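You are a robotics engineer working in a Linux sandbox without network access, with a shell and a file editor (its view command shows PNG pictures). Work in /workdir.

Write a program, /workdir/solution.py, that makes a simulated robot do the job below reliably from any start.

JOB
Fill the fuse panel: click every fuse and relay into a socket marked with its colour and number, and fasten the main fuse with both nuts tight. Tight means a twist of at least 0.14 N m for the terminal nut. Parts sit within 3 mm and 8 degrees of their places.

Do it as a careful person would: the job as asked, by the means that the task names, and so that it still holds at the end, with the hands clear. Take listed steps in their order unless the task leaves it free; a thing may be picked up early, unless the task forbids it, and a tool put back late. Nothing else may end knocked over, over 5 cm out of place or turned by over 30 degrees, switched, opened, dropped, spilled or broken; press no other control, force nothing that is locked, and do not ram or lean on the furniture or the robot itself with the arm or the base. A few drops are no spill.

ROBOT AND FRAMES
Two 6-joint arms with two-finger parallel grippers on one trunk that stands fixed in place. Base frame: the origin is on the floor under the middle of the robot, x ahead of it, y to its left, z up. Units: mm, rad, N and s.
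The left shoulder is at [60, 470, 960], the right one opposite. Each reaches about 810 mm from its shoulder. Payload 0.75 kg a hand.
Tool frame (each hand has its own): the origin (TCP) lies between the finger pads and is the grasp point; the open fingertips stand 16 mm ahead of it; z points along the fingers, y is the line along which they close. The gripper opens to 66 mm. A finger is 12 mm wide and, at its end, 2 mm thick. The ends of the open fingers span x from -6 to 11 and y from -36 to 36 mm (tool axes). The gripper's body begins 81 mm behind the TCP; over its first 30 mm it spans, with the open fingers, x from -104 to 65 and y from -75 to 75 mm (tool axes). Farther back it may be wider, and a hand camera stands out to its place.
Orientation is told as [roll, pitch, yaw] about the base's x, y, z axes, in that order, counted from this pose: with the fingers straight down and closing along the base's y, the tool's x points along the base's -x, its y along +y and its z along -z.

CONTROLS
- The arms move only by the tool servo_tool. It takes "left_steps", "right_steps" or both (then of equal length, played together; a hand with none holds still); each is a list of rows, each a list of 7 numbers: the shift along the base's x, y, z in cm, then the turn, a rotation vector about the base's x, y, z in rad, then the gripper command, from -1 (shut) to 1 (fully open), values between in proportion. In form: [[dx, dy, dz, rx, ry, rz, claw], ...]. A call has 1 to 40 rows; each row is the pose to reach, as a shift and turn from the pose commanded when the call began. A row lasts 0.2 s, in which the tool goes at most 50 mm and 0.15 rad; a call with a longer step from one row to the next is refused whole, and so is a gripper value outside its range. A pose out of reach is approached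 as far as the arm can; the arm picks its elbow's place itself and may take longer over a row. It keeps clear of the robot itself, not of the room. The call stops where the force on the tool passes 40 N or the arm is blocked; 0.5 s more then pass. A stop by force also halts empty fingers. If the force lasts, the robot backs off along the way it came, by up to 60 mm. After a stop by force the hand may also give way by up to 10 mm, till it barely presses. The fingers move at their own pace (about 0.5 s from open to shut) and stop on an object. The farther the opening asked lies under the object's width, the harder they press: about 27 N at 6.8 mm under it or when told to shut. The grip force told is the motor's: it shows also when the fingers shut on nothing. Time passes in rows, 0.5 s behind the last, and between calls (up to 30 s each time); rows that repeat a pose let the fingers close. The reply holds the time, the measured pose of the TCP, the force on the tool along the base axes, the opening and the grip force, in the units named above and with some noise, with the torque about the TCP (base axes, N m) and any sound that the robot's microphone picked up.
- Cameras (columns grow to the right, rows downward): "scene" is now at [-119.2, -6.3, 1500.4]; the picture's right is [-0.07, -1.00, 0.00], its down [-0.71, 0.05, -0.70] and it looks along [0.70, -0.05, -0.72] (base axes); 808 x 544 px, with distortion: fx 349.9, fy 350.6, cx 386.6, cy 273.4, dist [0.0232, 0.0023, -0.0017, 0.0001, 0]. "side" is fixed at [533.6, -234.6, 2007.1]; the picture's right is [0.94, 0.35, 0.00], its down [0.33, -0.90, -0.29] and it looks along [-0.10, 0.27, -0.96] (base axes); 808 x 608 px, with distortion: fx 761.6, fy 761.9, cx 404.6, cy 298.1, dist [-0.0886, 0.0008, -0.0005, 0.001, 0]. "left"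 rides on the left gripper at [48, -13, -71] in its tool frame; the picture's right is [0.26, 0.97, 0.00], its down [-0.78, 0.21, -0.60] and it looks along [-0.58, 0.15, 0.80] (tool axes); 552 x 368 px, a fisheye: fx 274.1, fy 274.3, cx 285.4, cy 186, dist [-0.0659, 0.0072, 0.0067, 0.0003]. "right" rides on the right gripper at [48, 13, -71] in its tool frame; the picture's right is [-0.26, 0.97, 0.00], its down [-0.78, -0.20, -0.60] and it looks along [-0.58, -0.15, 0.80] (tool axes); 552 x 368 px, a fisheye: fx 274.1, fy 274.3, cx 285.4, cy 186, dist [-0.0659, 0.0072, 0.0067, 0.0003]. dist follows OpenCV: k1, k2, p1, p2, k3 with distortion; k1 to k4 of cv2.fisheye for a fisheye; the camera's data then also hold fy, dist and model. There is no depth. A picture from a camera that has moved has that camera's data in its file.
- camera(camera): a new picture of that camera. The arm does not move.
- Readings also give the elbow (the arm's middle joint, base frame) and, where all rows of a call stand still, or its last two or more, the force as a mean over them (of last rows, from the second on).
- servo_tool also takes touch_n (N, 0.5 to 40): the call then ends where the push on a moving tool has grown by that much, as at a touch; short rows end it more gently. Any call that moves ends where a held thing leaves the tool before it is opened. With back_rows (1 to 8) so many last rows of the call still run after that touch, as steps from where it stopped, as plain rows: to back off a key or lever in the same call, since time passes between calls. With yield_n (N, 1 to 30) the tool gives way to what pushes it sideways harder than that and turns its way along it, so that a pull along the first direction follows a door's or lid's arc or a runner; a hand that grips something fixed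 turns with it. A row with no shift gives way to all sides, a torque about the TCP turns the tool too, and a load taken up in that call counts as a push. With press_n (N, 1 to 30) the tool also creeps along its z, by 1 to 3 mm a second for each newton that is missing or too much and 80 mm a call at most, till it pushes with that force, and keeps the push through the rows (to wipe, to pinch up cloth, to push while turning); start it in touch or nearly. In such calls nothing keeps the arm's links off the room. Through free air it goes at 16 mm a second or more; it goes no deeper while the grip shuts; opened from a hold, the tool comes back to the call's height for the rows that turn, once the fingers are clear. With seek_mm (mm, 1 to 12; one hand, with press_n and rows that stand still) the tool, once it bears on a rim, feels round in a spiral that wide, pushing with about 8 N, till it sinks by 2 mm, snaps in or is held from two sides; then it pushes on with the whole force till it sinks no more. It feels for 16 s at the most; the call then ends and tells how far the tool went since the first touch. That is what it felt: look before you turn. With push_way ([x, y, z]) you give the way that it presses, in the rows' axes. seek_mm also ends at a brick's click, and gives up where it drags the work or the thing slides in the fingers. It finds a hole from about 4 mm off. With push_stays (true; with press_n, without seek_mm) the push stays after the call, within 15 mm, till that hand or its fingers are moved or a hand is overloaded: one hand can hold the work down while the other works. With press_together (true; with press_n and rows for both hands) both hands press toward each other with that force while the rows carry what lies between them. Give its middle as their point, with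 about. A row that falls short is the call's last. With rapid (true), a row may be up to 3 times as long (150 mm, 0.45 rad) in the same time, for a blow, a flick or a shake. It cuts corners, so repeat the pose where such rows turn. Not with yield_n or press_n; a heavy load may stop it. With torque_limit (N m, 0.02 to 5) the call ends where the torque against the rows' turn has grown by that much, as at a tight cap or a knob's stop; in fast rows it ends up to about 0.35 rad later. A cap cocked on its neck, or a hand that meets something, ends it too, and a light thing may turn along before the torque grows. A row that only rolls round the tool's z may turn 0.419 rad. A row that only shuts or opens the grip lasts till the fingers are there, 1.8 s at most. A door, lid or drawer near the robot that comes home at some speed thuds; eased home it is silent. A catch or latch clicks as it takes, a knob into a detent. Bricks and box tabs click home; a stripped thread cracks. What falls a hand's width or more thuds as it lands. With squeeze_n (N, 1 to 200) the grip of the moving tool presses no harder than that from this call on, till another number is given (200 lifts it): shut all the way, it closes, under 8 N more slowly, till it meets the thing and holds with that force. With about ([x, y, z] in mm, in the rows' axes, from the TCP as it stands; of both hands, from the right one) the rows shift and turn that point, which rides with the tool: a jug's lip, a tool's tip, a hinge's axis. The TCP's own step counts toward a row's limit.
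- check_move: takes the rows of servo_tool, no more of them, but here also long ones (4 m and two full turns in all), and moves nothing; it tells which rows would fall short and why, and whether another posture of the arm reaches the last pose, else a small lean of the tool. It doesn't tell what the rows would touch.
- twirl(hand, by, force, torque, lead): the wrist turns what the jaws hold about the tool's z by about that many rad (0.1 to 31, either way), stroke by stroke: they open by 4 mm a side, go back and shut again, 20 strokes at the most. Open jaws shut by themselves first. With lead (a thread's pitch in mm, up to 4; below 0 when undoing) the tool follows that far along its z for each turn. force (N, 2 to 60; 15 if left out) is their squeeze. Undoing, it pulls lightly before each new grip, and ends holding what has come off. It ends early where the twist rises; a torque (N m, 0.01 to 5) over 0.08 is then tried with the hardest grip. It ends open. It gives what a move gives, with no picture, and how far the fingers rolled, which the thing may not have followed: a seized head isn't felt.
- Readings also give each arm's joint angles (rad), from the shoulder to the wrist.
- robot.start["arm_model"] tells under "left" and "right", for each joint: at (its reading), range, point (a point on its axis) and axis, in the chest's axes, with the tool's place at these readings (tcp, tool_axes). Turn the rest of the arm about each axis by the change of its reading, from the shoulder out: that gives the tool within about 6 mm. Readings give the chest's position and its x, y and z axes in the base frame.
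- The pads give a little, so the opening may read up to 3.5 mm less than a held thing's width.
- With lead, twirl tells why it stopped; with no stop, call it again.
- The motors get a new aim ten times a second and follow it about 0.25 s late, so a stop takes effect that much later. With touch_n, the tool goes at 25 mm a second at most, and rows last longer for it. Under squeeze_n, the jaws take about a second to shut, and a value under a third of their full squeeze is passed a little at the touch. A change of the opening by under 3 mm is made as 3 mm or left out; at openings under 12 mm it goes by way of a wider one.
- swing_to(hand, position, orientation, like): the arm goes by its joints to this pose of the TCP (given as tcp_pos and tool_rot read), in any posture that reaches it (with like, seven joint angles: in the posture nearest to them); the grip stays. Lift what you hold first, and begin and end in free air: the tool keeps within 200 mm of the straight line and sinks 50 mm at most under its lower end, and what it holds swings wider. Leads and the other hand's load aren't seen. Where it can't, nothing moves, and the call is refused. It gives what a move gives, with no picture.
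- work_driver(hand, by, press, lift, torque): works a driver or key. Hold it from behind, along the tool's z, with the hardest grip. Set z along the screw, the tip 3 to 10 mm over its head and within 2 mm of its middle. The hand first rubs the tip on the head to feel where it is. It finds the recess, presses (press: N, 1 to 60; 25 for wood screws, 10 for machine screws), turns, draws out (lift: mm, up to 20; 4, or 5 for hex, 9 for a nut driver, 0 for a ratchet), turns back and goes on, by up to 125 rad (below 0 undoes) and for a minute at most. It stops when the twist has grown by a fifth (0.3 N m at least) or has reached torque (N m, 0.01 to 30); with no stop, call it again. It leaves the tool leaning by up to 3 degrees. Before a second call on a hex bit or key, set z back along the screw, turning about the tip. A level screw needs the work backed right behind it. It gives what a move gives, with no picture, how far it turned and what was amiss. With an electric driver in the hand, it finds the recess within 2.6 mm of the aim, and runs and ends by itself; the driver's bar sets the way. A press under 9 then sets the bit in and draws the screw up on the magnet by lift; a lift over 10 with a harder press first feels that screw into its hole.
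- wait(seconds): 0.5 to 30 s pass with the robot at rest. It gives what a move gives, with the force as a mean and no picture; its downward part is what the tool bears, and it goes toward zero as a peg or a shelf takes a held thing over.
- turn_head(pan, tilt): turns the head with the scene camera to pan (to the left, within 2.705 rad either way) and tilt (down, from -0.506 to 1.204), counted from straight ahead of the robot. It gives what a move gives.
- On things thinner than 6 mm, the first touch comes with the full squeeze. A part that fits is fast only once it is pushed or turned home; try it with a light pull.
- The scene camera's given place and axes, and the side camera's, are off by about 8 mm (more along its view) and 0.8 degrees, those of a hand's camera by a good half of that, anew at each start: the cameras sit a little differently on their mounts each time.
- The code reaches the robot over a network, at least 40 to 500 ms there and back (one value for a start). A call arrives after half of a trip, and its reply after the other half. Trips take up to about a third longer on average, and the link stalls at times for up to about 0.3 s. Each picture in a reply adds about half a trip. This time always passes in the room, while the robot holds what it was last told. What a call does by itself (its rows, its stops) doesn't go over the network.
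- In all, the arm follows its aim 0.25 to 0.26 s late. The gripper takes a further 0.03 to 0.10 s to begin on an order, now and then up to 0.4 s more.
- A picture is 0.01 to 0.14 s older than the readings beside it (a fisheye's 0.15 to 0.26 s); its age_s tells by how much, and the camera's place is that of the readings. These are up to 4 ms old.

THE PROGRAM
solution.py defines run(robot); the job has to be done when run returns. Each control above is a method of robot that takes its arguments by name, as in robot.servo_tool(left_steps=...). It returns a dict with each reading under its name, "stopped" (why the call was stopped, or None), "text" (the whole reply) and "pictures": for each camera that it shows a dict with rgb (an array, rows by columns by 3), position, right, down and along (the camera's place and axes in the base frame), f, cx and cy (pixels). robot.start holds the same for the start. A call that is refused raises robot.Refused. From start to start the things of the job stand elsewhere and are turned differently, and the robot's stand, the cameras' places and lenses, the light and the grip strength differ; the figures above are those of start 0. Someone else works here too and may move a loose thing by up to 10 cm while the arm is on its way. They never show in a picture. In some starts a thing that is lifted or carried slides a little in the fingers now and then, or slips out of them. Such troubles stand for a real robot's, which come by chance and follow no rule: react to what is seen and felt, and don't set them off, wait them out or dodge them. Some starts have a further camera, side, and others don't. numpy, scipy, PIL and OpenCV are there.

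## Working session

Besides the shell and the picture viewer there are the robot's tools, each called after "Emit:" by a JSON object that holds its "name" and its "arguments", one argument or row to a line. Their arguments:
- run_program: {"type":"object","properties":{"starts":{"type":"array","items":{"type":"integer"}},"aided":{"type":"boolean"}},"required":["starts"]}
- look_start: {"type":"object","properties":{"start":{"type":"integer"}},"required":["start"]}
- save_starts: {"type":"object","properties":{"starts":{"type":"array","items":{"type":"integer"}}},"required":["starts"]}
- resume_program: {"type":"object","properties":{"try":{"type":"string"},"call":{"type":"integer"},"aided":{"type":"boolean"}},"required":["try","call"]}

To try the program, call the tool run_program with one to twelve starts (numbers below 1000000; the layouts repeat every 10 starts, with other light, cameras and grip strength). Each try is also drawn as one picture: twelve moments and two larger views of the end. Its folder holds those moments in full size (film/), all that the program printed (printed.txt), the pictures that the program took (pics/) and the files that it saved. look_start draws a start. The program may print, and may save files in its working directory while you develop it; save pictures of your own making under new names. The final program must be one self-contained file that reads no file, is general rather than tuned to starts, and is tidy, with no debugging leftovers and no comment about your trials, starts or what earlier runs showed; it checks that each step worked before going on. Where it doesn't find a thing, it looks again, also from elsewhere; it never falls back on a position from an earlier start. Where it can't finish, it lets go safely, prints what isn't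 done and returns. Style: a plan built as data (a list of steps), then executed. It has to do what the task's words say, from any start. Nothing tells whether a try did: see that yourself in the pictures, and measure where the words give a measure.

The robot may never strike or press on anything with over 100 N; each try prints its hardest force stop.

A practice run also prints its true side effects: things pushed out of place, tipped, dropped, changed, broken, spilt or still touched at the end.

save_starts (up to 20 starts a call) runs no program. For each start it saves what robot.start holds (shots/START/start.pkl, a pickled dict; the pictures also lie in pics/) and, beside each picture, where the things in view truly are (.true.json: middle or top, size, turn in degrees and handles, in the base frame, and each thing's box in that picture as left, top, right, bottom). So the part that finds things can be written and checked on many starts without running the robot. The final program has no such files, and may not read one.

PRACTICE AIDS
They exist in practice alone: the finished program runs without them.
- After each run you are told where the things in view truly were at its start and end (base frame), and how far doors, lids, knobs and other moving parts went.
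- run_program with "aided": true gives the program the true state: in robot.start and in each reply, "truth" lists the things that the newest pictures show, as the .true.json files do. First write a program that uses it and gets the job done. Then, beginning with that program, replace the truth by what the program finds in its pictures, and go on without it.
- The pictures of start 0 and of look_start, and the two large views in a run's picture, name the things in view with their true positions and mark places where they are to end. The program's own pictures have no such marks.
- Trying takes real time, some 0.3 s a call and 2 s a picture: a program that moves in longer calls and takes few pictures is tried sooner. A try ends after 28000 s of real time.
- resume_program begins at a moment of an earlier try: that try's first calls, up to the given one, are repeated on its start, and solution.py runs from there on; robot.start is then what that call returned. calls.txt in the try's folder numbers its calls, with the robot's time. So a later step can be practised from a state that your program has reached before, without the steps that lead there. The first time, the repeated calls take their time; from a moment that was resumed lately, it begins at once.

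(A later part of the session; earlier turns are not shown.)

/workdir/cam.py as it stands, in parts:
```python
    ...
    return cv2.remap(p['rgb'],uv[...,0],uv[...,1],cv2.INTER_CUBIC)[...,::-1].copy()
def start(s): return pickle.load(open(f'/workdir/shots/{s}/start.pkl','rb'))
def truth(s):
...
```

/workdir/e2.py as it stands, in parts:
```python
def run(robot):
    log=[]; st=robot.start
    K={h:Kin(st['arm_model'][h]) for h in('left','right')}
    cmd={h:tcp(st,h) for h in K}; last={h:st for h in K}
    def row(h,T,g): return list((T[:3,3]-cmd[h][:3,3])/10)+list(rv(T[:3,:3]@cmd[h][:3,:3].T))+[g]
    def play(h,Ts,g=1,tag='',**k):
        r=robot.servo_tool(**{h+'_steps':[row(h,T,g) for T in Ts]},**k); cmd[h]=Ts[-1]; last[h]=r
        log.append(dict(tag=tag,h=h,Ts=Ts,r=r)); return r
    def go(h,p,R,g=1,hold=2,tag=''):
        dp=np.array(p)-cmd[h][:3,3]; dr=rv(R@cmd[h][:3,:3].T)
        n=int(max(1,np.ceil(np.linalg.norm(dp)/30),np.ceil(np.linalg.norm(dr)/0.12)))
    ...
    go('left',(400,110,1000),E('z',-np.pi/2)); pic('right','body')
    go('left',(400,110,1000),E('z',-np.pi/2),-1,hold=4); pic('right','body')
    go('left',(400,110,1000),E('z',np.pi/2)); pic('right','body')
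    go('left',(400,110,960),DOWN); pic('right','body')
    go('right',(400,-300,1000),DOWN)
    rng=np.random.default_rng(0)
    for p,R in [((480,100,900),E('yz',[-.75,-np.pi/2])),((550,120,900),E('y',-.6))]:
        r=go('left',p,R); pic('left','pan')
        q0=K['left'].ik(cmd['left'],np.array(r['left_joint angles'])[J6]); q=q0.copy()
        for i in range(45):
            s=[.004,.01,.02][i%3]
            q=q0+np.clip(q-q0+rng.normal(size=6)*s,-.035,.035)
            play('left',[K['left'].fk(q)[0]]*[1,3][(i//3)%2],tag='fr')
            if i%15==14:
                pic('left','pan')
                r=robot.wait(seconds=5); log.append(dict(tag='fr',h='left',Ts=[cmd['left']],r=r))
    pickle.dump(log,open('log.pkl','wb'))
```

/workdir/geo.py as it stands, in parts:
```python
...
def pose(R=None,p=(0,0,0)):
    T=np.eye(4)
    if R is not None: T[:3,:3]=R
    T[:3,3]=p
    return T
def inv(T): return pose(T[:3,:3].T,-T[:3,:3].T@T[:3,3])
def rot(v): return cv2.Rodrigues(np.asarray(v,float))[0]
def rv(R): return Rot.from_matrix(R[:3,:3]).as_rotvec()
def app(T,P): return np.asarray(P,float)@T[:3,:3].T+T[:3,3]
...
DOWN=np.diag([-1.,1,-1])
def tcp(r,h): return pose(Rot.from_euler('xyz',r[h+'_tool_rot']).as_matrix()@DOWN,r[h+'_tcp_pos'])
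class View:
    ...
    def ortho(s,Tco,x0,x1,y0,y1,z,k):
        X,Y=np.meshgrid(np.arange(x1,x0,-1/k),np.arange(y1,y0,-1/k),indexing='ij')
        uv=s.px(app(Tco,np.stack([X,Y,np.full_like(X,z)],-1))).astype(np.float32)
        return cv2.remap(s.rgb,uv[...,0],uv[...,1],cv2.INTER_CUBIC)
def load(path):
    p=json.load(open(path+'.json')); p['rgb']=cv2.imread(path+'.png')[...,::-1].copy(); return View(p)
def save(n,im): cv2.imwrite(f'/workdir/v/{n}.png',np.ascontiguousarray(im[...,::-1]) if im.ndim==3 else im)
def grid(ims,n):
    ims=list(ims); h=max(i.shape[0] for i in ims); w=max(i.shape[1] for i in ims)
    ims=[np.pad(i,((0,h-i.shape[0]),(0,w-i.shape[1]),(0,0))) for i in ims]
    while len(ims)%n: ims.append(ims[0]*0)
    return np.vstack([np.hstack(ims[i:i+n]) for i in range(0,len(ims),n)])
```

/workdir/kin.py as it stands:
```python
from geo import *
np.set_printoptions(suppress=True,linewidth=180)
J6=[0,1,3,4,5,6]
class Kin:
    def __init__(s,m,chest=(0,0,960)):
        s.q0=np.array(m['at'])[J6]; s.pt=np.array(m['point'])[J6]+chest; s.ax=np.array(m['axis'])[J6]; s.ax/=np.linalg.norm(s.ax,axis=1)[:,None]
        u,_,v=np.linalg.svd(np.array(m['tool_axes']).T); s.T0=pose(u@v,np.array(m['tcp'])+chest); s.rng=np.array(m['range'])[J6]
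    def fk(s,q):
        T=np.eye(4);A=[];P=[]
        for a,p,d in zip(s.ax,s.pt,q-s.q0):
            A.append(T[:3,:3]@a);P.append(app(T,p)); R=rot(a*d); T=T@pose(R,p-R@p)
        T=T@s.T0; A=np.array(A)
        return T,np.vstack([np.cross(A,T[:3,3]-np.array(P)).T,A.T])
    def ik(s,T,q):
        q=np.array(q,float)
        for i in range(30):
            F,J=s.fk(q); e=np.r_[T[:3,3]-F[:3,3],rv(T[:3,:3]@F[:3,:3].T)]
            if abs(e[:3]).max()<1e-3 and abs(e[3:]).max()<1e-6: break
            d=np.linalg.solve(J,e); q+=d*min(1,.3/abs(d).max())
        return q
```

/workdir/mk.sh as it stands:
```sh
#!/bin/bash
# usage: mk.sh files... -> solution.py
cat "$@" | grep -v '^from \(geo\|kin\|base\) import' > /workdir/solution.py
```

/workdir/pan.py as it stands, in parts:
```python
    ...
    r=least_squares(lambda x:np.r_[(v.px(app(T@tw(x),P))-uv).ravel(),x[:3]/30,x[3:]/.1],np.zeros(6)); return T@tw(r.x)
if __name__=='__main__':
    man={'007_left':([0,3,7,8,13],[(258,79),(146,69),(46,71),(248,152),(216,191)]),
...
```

View /workdir/v/a.png

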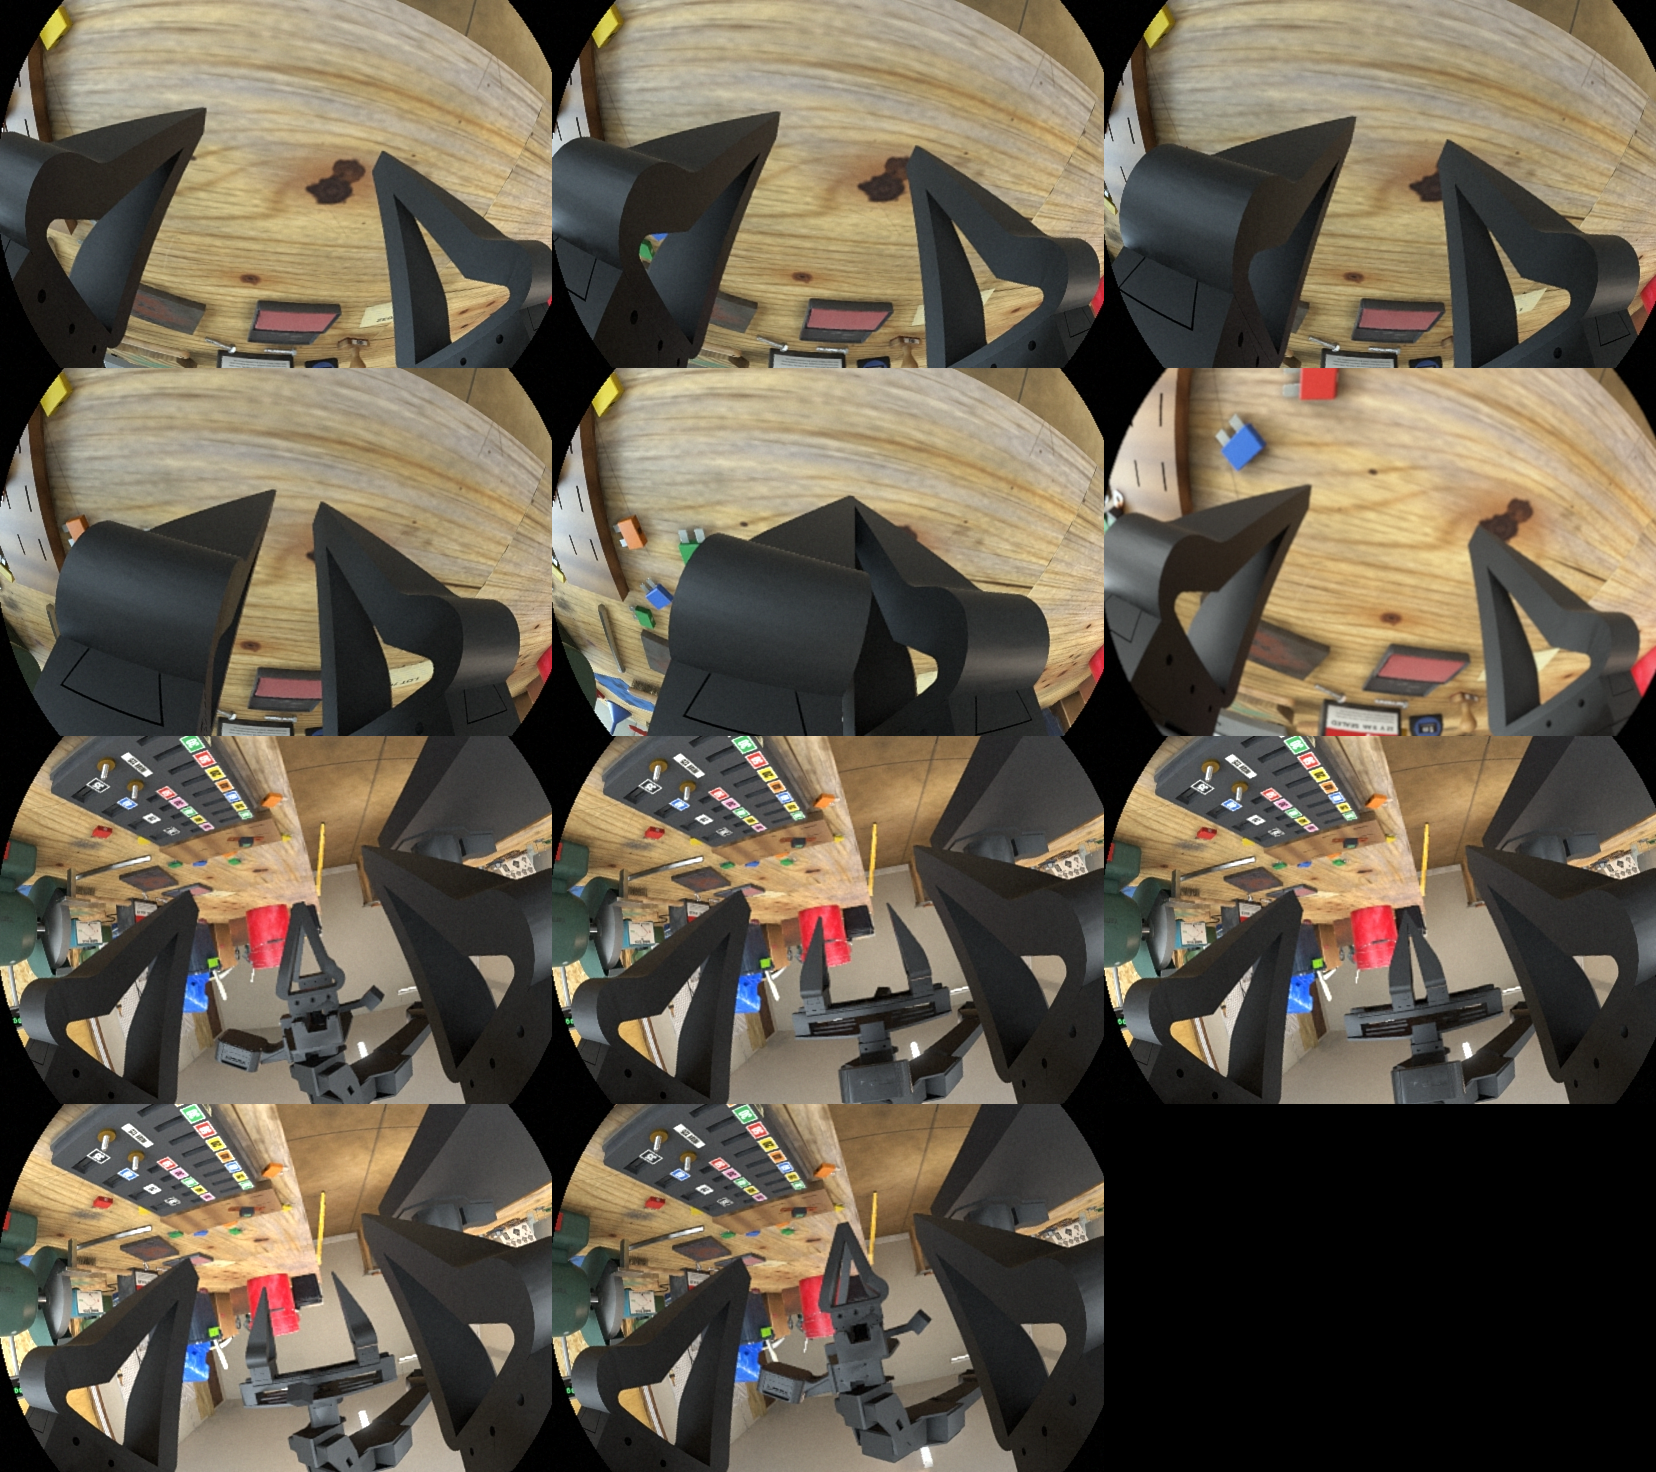

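```bash
cd /workdir; python3 - <<'E'
from kin import *
L=pickle.load(open('runs/004_start0/log.pkl','rb'))
ims=[]
for i,l in enumerate(L):
    if l['tag']=='body':
        Tl=tcp(L[i-1]['r'],'left'); v=View(l['pic']); T=inv(v.T)@Tl
        side=abs((T[:3,1])@(T[:3,3]/np.linalg.norm(T[:3,3])))>.7
        # plane through tool origin
        if side:
            y=np.sign(-(T[:3,1]@T[:3,3]))*33
            A=T@pose(np.array([[0,0,1],[1,0,0],[0,1,0]]).T,(0,y,0))
        else:
            A=T@pose(np.array([[0,0,1],[0,1,0],[-1,0,0]]).T)
        im=v.ortho(A,-170,40,-110,110,0,3); im=(255*(im/255.)**.6).astype(np.uint8)
        for k in range(-160,41,20): cv2.line(im,(0,(40-k)*3),(8,(40-k)*3),(255,0,0),2); cv2.putText(im,str(k),(10,(40-k)*3+4),0,.4,(255,0,0))
        for k in range(-100,101,20): cv2.line(im,((110-k)*3,0),((110-k)*3,8),(255,0,0),2); cv2.putText(im,str(k),((110-k)*3-10,20),0,.4,(255,0,0))
        ims.append(im)
save('a',grid([ims[0],ims[1],ims[2],ims[4]],2))
f=[l['pic']['rgb'] for l in L if l['tag']=='fing']
save('b',grid([cv2.resize((255*(i[90:260,110:440]/255.)**.5).astype(np.uint8),None,fx=2.6,fy=2.6,interpolation=cv2.INTER_CUBIC) for i in (f[0],f[2],f[3],f[4])],2))
E
```

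```text
(no output)
```

View /workdir/v/a.png

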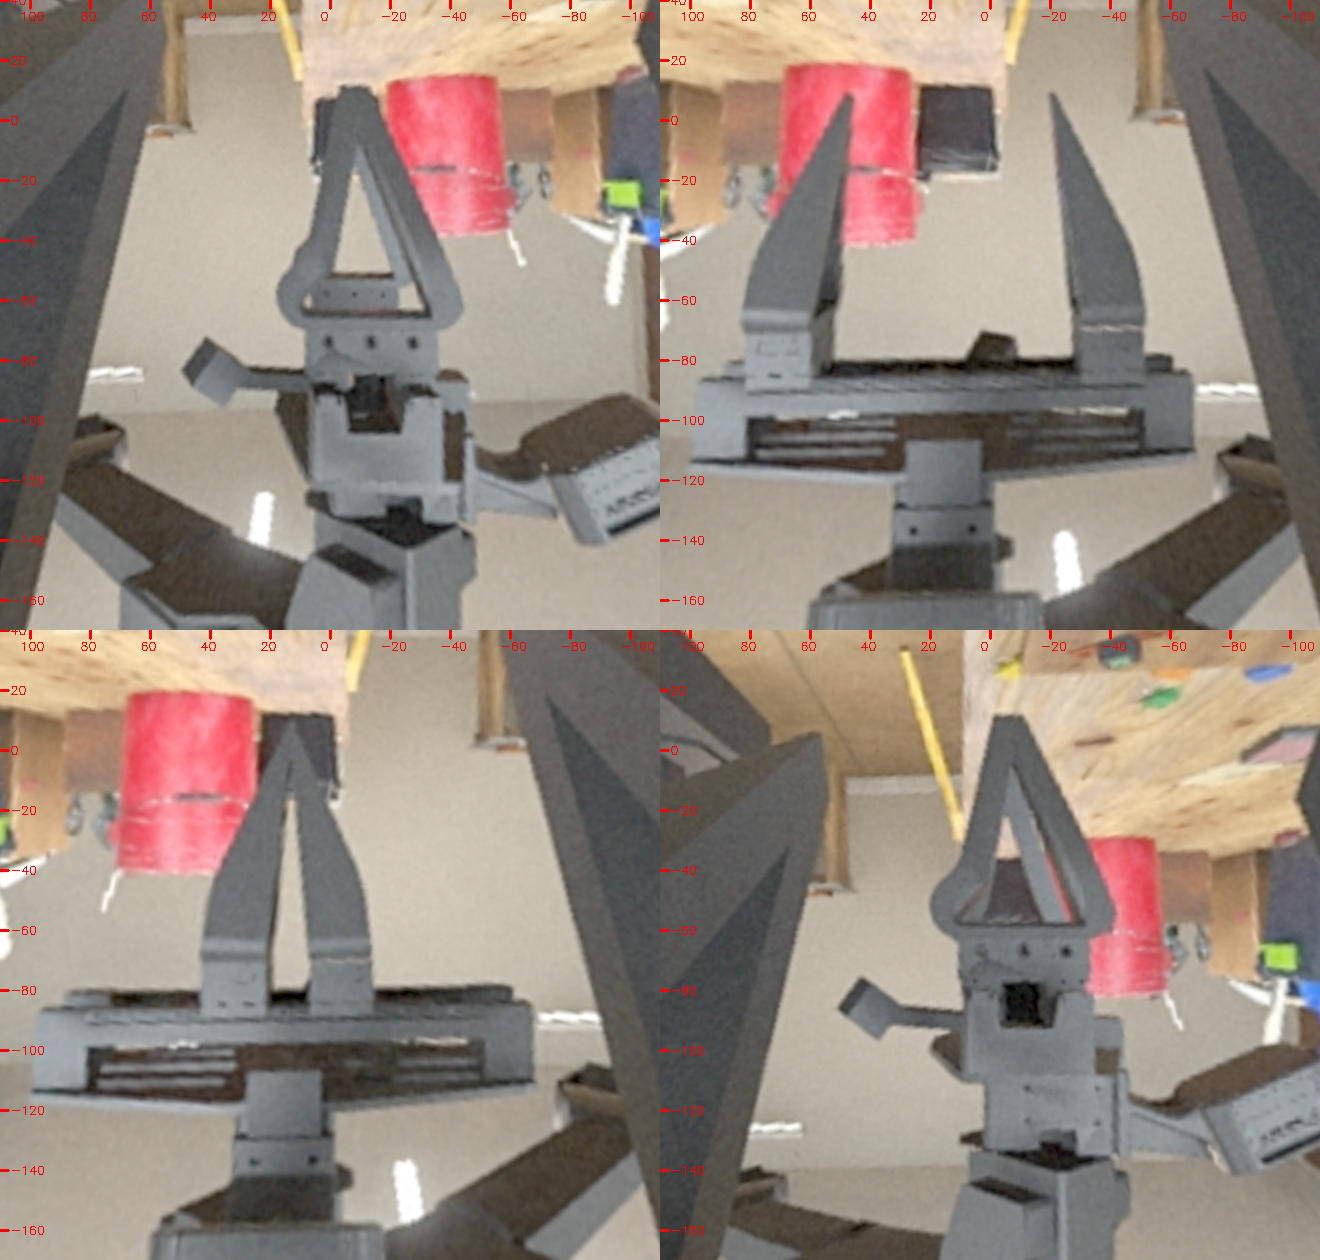

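View /workdir/v/b.png

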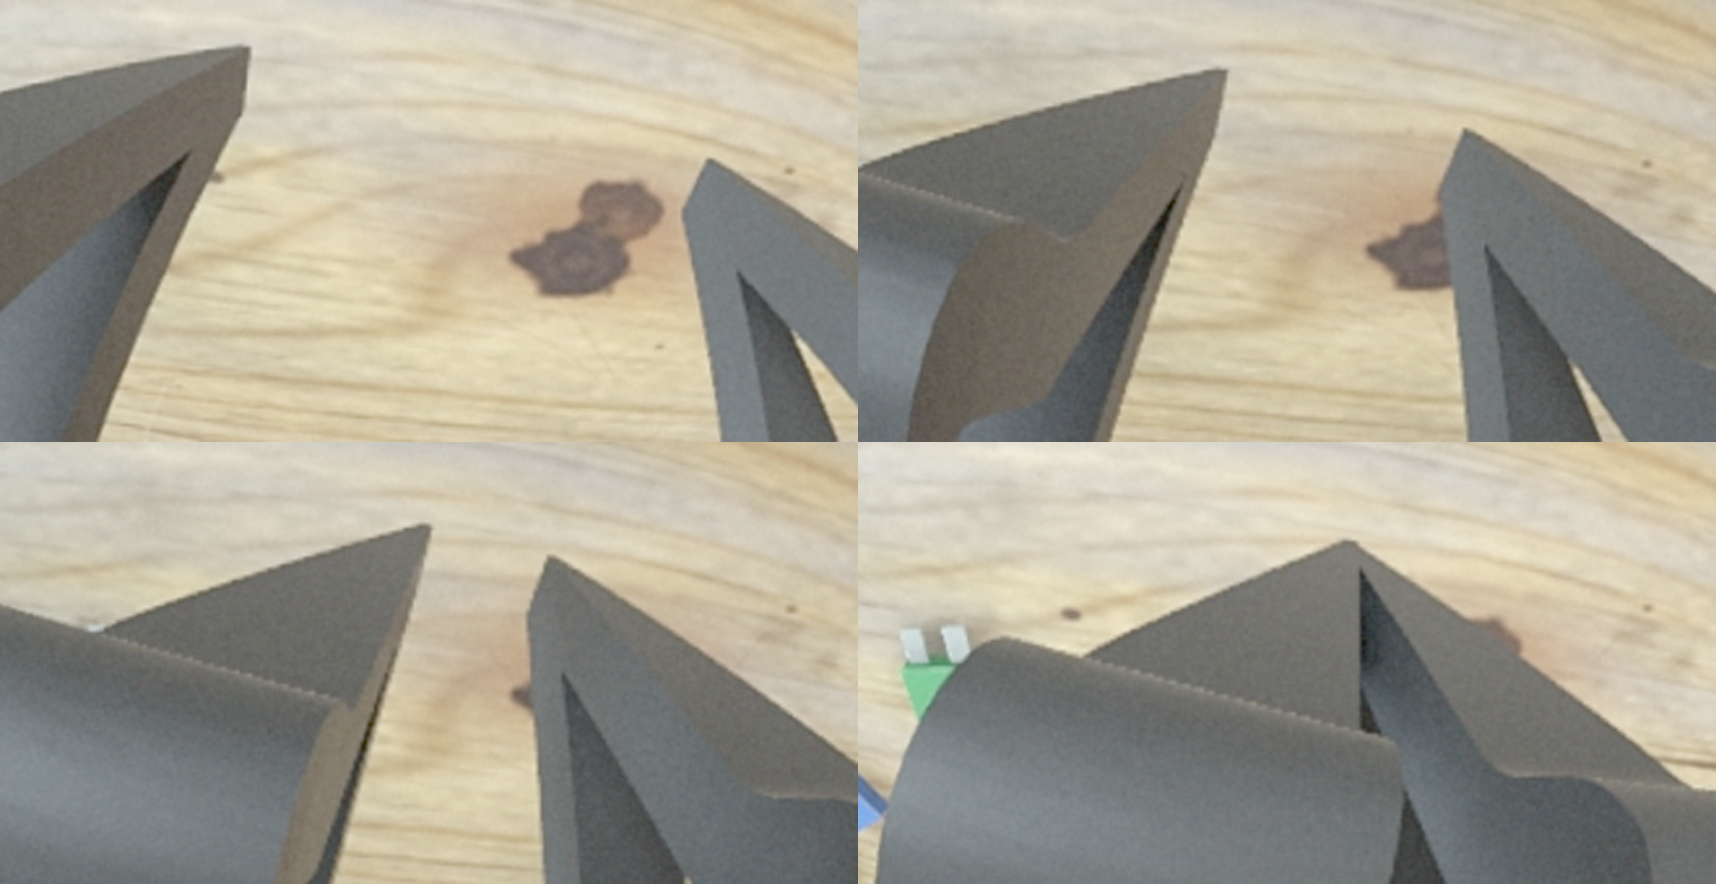

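```bash
cd /workdir; cat > fr.py <<'E'
from kin import *
def plot(series,w=800,h=200):
    im=np.full((h,w,3),255,np.uint8); lo=min(min(s) for s in series); hi=max(max(s) for s in series)
    for s,c in zip(series,[(255,0,0),(0,0,255),(0,160,0),(0,0,0)]):
        p=np.c_[np.linspace(5,w-5,len(s)),h-5-(np.array(s)-lo)/(hi-lo)*(h-10)].astype(np.int32); cv2.polylines(im,[p],False,c,1,cv2.LINE_AA)
        for q in p: cv2.circle(im,tuple(int(x) for x in q),2,c,-1)
    cv2.putText(im,f'{hi:.1f}',(0,12),0,.45,(0,0,0)); cv2.putText(im,f'{lo:.1f}',(0,h-3),0,.45,(0,0,0)); return im
if __name__=='__main__':
  ims=[]
  for s in (0,14):
    st=pickle.load(open(f'shots/{s}/start.pkl','rb')); K=Kin(st['arm_model']['left'])
    L=[l for l in pickle.load(open(f'runs/004_start{s}/log.pkl','rb')) if l['tag']=='fr']
    QM=[];QC=[]
    for l in L:
        q=np.array(l['r']['left_joint angles'])[J6]; QM.append(q); QC.append(K.ik(l['Ts'][-1],q))
    QM=np.array(QM)*1e3;QC=np.array(QC)*1e3
    for a in (slice(0,48),slice(48,96)):
        m=QC[a].mean(0); QM[a]-=m;QC[a]-=m; print(s,m.round(),(QC[a]-QM[a]).min(0).round(),(QC[a]-QM[a]).max(0).round())
    ims.append(np.vstack([plot([QC[:,j],QM[:,j]]) for j in range(6)]))
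  save('a',np.hstack(ims))
E
python3 fr.py
```

```text
0 [  511.   596.  1457.   847.   877. -1534.] [ -2. -32. -15. -20. -29.  -3.] [ 16.  -1.  12.  -5. -13.  17.]
0 [ 753.  670. 1232. -544.  842. 1006.] [-10. -25. -29.   2.  -3. -14.] [ 5.  7. -8. 16. 15.  1.]
14 [  511.   597.  1457.   847.   877. -1534.] [ -3. -26. -32. -27. -12.   6.] [13.  7. -3. -6.  1. 29.]
14 [ 753.  670. 1232. -544.  842. 1006.] [-13. -26. -40.  13.  -3. -28.] [ 3.  6. -9. 28. 14. -6.]
```

View /workdir/v/a.png

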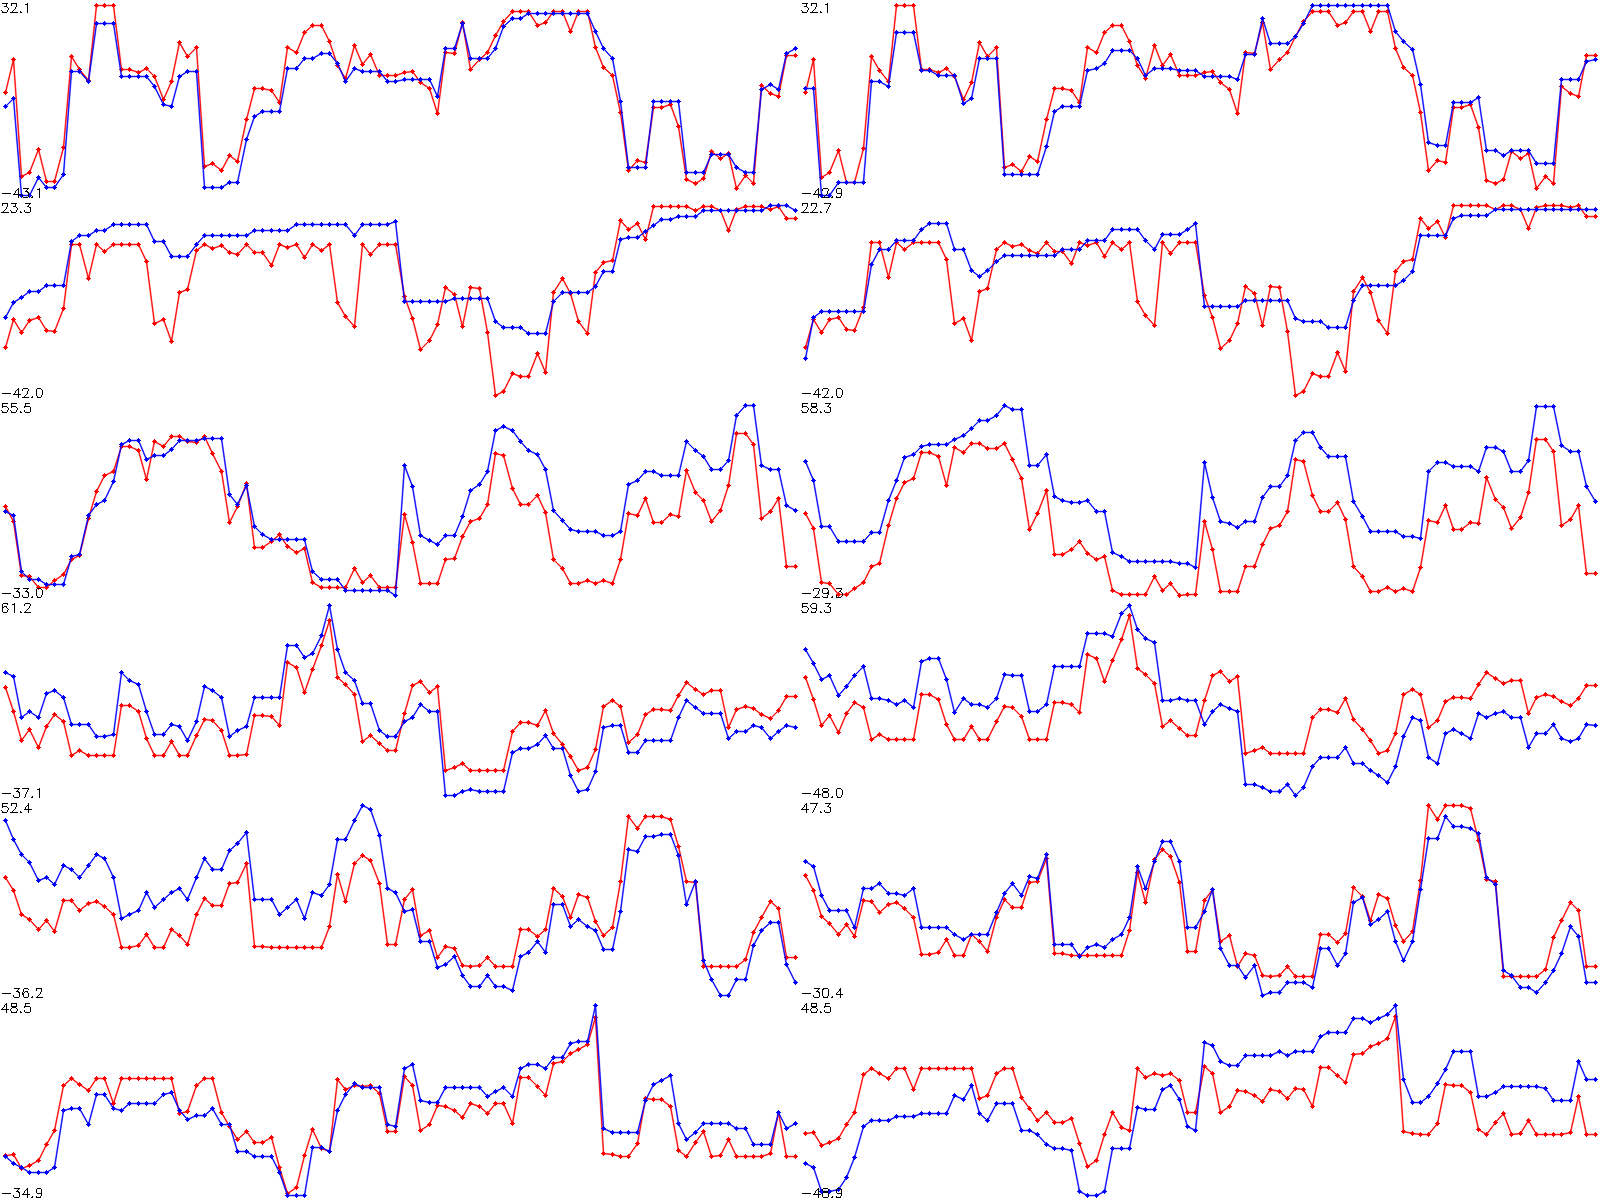

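```bash
cd /workdir; cat > fr2.py <<'E'
from kin import *
for s in (0,14):
    st=pickle.load(open(f'shots/{s}/start.pkl','rb')); K=Kin(st['arm_model']['left'])
    LL=[l for l in pickle.load(open(f'runs/004_start{s}/log.pkl','rb')) if l['tag']=='fr']
    for L in (LL[:48],LL[48:]):
        QM=np.array([K.ik(tcp(l['r'],'left'),np.array(l['r']['left_joint angles'])[J6]) for l in L]); t=np.array([l['r']['t'] for l in L])
        def sim(x,QC):
            off,band,cr=x[:6],abs(x[6:12]),x[12:18]; q=QM[0]*1e3; out=[q]
            for c,dt in zip(QC[1:]*1e3,np.diff(t)):
                q=np.clip(q,c+off-band,c+off+band); q=q+(c+off-q)*(1-np.exp(-cr*dt)); out.append(q)
            return np.array(out)
        QC=np.array([K.ik(l['Ts'][-1],q) for l,q in zip(L,QM)])
        r=least_squares(lambda x:(sim(x,QC)-QM*1e3).ravel(),np.r_[((QM-QC)*1e3).mean(0),[4,10,8,3,3,3],[.01]*6])
        e=r.fun.reshape(-1,6)
        print(s,'off',r.x[:6].round(1),'band',abs(r.x[6:12]).round(1),'creep',r.x[12:].round(3),'rms',e.std(0).round(1))
        print(np.corrcoef(np.c_[e,(QC-QM)].T)[:6,6:].round(1))
    if s==0:
        for l,a,b in list(zip(LL,range(99),range(99)))[28:42]:
            q=np.array(l['r']['left_joint angles'])[J6]
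            print(l['r']['t'],(q*1e3).round(),((K.ik(l['Ts'][-1],q)-q)*1e3).round(),l['r']['left_contact_force'],l['r']['left_moment'])
E
python3 fr2.py
```

```text
0 off [-6.5 17.3  1.1 12.2 19.6 -6.6] band [ 3.5 12.1 12.2 14.1  8.8  4.9] creep [0.004 0.003 0.567 1.584 0.961 0.038] rms [2.4 2.  3.5 3.4 3.2 3.3]
[[ 0.6  0.1 -0.2 -0.  -0.3 -0.1]
 [ 0.1  0.3 -0.3 -0.   0.5  0.1]
 [ 0.  -0.3  0.7  0.3 -0.6 -0.3]
 [ 0.  -0.2  0.1  0.9 -0.4 -0.5]
 [-0.2  0.2 -0.2 -0.4  0.8  0.4]
 [-0.   0.1 -0.3 -0.3  0.4  0.7]]
0 off [  1.7   9.4  18.1 -11.   -8.2   8. ] band [ 3.8 14.6  6.   1.2  9.1  6.8] creep [ 0.16   0.019  0.027 -0.169  0.917  0.338] rms [2.  0.9 2.5 2.5 3.5 2.4]
[[ 0.7 -0.4  0.1 -0.3  0.4  0.2]
 [-0.1  0.2 -0.   0.2  0.3 -0.3]
 [-0.3 -0.1  0.4 -0.  -0.5  0.1]
 [ 0.  -0.1  0.   0.8 -0.1 -0.2]
 [ 0.2 -0.2  0.1 -0.   0.9 -0.2]
 [-0.  -0.  -0.  -0.3 -0.1  0.6]]
98.3 [  473.   609.  1466.   843.   911. -1550.] [  8.  -6.  -1. -13. -18.   5.] [-0.4, 0.3, 1.7] [0.08, 0.07, 0.01]
99.7 [  490.   609.  1475.   845.   916. -1550.] [  8.  -3.   1. -15. -14.   9.] [-2.5, 1.0, 2.2] [-0.02, -0.03, 0.09]
101.1 [  499.   611.  1456.   860.   885. -1552.] [ 11.  -8. -10.  -9. -22.   6.] [-8.0, 5.0, 0.1] [-0.02, 0.02, -0.11]
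107.3 [  501.   611.  1452.   860.   885. -1552.] [  9.  -8.  -6.  -9. -22.   6.] [-5.2, 3.7, 0.6] [0.04, -0.03, -0.06]
108.3 [  501.   611.  1450.   860.   885. -1552.] [  8. -12.  -1. -10. -23.   8.] [-6.5, 4.0, 0.0] [-0.02, -0.08, 0.0]
109.3 [  501.   611.  1450.   860.   878. -1559.] [  4.  -5.   2. -15. -16.   2.] [2.4, -1.0, 1.7] [0.03, 0.11, 0.05]
110.3 [  518.   611.  1450.   887.   881. -1569.] [  8.  -6.  -3.  -9. -19.   1.] [-4.8, 3.3, 1.7] [0.08, 0.02, 0.05]
111.7 [  518.   613.  1450.   887.   885. -1569.] [  6.  -7.  -6. -11. -23.   3.] [-9.2, 5.0, 0.8] [0.02, -0.01, 0.1]
113.1 [  522.   613.  1450.   881.   876. -1569.] [ 10. -12.  -4. -18. -14.  17.] [-0.6, 0.9, -0.9] [-0.05, 0.0, -0.07]
114.5 [  522.   613.  1435.   883.   888. -1548.] [ 13.  -7.  -5.  -8. -26.   8.] [-9.1, 6.0, 0.9] [0.04, -0.2, -0.08]
115.5 [  524.   613.  1431.   892.   887. -1548.] [ 11.  -9.  -3.  -5. -25.  -1.] [-5.8, 3.7, 1.6] [0.1, 0.07, -0.03]
116.6 [  524.   613.  1431.   908.   892. -1550.] [  5.  -7.  -3.  -8. -20.  -0.] [-5.5, 2.7, 1.0] [0.03, -0.03, 0.05]
117.6 [  520.   613.  1431.   885.   913. -1532.] [ -1. -27.  -3. -15. -17.  14.] [-0.4, -0.3, -3.3] [-0.04, -0.04, -0.01]
119.0 [  513.   613.  1426.   873.   913. -1525.] [  1. -32.   2.  -6. -29.   2.] [-2.2, 1.1, -4.5] [-0.04, 0.01, -0.12]
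14 off [ -5.3  11.6  16.2  18.9   4.9 -17.7] band [ 4.7 13.3  8.6  6.2  1.5  3.9] creep [ 0.051  0.035  0.133  0.701 -0.136  0.069] rms [2.1 2.8 4.9 3.5 2.9 5.4]
[[ 0.6  0.3 -0.4 -0.3 -0.1  0.5]
 [ 0.3  0.4 -0.4 -0.1  0.5  0. ]
 [-0.4 -0.6  0.6  0.3 -0.4 -0.3]
 [-0.2 -0.1  0.1  0.8 -0.1 -0.7]
 [ 0.1 -0.1 -0.3 -0.2  0.9  0. ]
 [ 0.3  0.2 -0.4 -0.6  0.   0.9]]
14 off [  5.3   9.8  23.7 -20.2  -6.1  19.2] band [ 6.1 14.9  7.6  1.3  2.9  6.7] creep [ 0.131  0.018  0.113 -0.16   0.055  0.429] rms [1.3 1.  3.9 3.2 3.9 3.7]
[[ 0.4  0.   0.  -0.2  0.1 -0.1]
 [-0.   0.3 -0.1  0.3  0.5 -0.3]
 [-0.1 -0.2  0.6 -0.2 -0.6  0.2]
 [ 0.2 -0.3 -0.1  0.9  0.2 -0.3]
 [ 0.1  0.  -0.2  0.2  0.8 -0.4]
 [-0.4  0.3  0.3 -0.5 -0.3  0.8]]
```

```bash
cd /workdir; cat > kin.py <<'E'
from geo import *
np.set_printoptions(suppress=True,linewidth=180)
J6=[0,1,3,4,5,6]
def ry(a): return rot((0,a,0))
def rz(a): return rot((0,0,a))
def wrap(a): return (a+np.pi)%(2*np.pi)-np.pi
class Kin:
    def __init__(s,m,chest=(0,0,960)):
        pt=np.array(m['point'])[J6]+chest; tip=np.array(m['tcp'])+chest
        s.S=pt[1]; s.L=np.linalg.norm(np.diff([pt[1],pt[2],pt[4],tip],axis=0),axis=1)
        u,_,v=np.linalg.svd(np.array(m['tool_axes']).T); q=s.ik(pose(u@v,tip))
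        s.sign=np.sign((s.fk(q)[1][3:].T*np.array(m['axis'])[J6]).sum(1)); s.zero=np.array(m['at'])[J6]-s.sign*q
        s.rng=np.sort((np.array(m['range'])[J6]-s.zero[:,None])*s.sign[:,None],1)
    def joints(s,r,h): return (np.array(r[h+'_joint angles'])[J6]-s.zero)*s.sign
    def fk(s,q):
        R=np.eye(3);p=s.S.copy();A=[];P=[]
        for j,(ax,l) in enumerate(zip((2,1,1,2,1,2),(0,s.L[0],0,s.L[1],0,s.L[2]))):
            A.append(R[:,ax]);P.append(p); R=R@(rz if ax==2 else ry)(q[j]); p=p+R[:,2]*l
        A=np.array(A); s.P=np.array(P)
        return pose(R,p),np.vstack([np.cross(A,p-s.P).T,A.T])
    def reach(s,T): return np.linalg.norm(T[:3,3]-T[:3,2]*s.L[2]-s.S)
    def ik(s,T,near=None):
        w=T[:3,3]-T[:3,2]*s.L[2]-s.S; a,b=s.L[:2]
        q1=np.arctan2(w[1],w[0]); q3=np.arccos(np.clip((w@w-a*a-b*b)/(2*a*b),-1,1))
        q2=np.arctan2(np.hypot(w[0],w[1]),w[2])-np.arctan2(b*np.sin(q3),a+b*np.cos(q3))
        M=(rz(q1)@ry(q2+q3)).T@T[:3,:3]
        return np.array([q1,q2,q3,np.arctan2(M[1,2],M[0,2]),np.arccos(np.clip(M[2,2],-1,1)),np.arctan2(M[2,1],-M[2,0])])
E
cat > e3.py <<'E'
HULL=np.array([[x,y,z] for x,z,w in[(-4,16,36),(9,16,36),(32,-55,60),(-27,-55,60),(66,-70,28),(-108,-92,25),(25,-81,78),(-25,-81,78)] for y in(-w,w)])
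def run(robot):
    log=[]; st=robot.start
    K={h:Kin(st['arm_model'][h]) for h in('left','right')}
    cmd={h:tcp(st,h) for h in K}; last={h:st for h in K}
    def row(h,T,g): return list((T[:3,3]-cmd[h][:3,3])/10)+list(rv(T[:3,:3]@cmd[h][:3,:3].T))+[g]
    def play(h,Ts,g=1,tag='',**k):
        r=robot.servo_tool(**{h+'_steps':[row(h,T,g) for T in Ts]},**k); cmd[h]=Ts[-1]; last[h]=r
        log.append(dict(tag=tag,h=h,Ts=Ts,r=r)); return r
    def path(h,T):
        a=K[h].ik(cmd[h]); b=K[h].ik(T)
        for n in range(1,60):
            Ts=[cmd[h]]+[K[h].fk(a+(b-a)*i/n)[0] for i in range(1,n+1)]
            if all(np.linalg.norm(A[:3,3]-B[:3,3])<40 and np.linalg.norm(rv(inv(A)@B))<.14 for A,B in zip(Ts,Ts[1:])): return Ts[1:]
    def go(h,T,g=1,hold=1,tag=''):
        Ts=path(h,T)+[T]*hold
        for i in range(0,len(Ts),40): r=play(h,Ts[i:i+40],g,tag)
        if r['stopped']: print(r['stopped'])
        return r
    def pic(c,tag=''):
        r=robot.camera(camera=c); log.append(dict(tag=tag,pic=r['pictures'][c],c=c,r=last.get(c))); return r
    c=np.mean([t['centre'] for t in st['truth'] if 'cartridge' in t['name']] or [[520,-136,0]],0)+[-15,228,0]
    rng=np.random.default_rng(1)
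    go('right',pose(DOWN,(380,-500,1020))); go('left',pose(DOWN,(400,500,1020))); pic('scene','scene')
    for h,sg in(('left',1),('right',-1)):
        T=pose(DOWN,(470,520,920)) if h=='left' else pose(ry(-.5)@DOWN,(600,-150,940))
        for g in(1,-.5): go(h,T,g,hold=4); pic(h,'fing')
        if h=='left':
            for i in range(5): r=robot.wait(seconds=.5); log.append(dict(tag='wait',h=h,r=r))
            for i in range(6): play(h,[T],-.5,'zero')
        n=0
        while n<22:
            p=np.array([c[0]+rng.uniform(-90,70),c[1]+rng.uniform(-160,160),rng.uniform(875,960)])
            az=rng.uniform(-2,2)-sg*.7; R=rz(az)@ry(-rng.uniform(0,.9))@rz(rng.choice([0,0,0,1.57,-1.57])+rng.normal()*.2)@DOWN; T=pose(R,p)
            q=K[h].ik(T)
            if K[h].reach(T)>570 or abs(q[3])>2 or q[4]<.4 or q[4]>2 or abs(q[5])>2.6: continue
            cam=app(T,(48,0,-71)); d=np.array([c[0],c[1],828])-cam
            if d@(R@[-.58,0,.8])/np.linalg.norm(d)<.8: continue
            if min(app(U,HULL)[:,2].min() for U in path(h,T))<868: continue
            go(h,T,1,tag='mv'); pic(h,'cal'); n+=1
            if n%4==0:
                for s in(1,-1):
                    play(h,[K[h].fk(q+s*np.array([.04,-.03,.05,.05,.05,.05]))[0]]*2+[T]*2,1,'mv'); pic(h,'cal')
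        go(h,pose(cmd[h][:3,:3],cmd[h][:3,3]+[-40,sg*40,60])); go(h,pose(DOWN,(380,sg*500,1020)))
    for l in log:
        if l['r']: l['r'].pop('truth',None); l['r'].pop('pictures',None)
    pickle.dump(log,open('log.pkl','wb'))
E
./mk.sh geo.py kin.py e3.py; python3 - <<'E'
from kin import *
st=pickle.load(open('shots/0/start.pkl','rb'))
for h in('left','right'):
    K=Kin(st['arm_model'][h]); print(K.L,K.sign,K.zero.round(4),K.rng.round(2).tolist(),K.fk(K.joints(st,h))[0][:3,3],st[h+'_tcp_pos'])
E
```

```text
[305.85869286 299.98139942 199.73885451] [-1.  1.  1. -1.  1. -1.] [-0.0002 -0.1958  0.1959  0.0003  0.0006 -0.001 ] [[-3.05, 3.05], [-1.62, 1.42], [-0.16, 2.91], [-3.05, 3.05], [-1.83, 2.2], [-3.06, 3.05]] [ 387.21817181  344.63109306 1040.09518989] [387.4, 344.6, 1040.1]
[305.86040934 299.89231401 199.67463534] [1. 1. 1. 1. 1. 1.] [ 0.0002 -0.196   0.1959 -0.0004  0.0009 -0.0006] [[-3.05, 3.05], [-1.62, 1.42], [-0.16, 2.91], [-3.05, 3.05], [-1.83, 2.2], [-3.05, 3.05]] [ 375.94110211 -646.70679445 1007.10656445] [375.9, -646.9, 1007.4]
```

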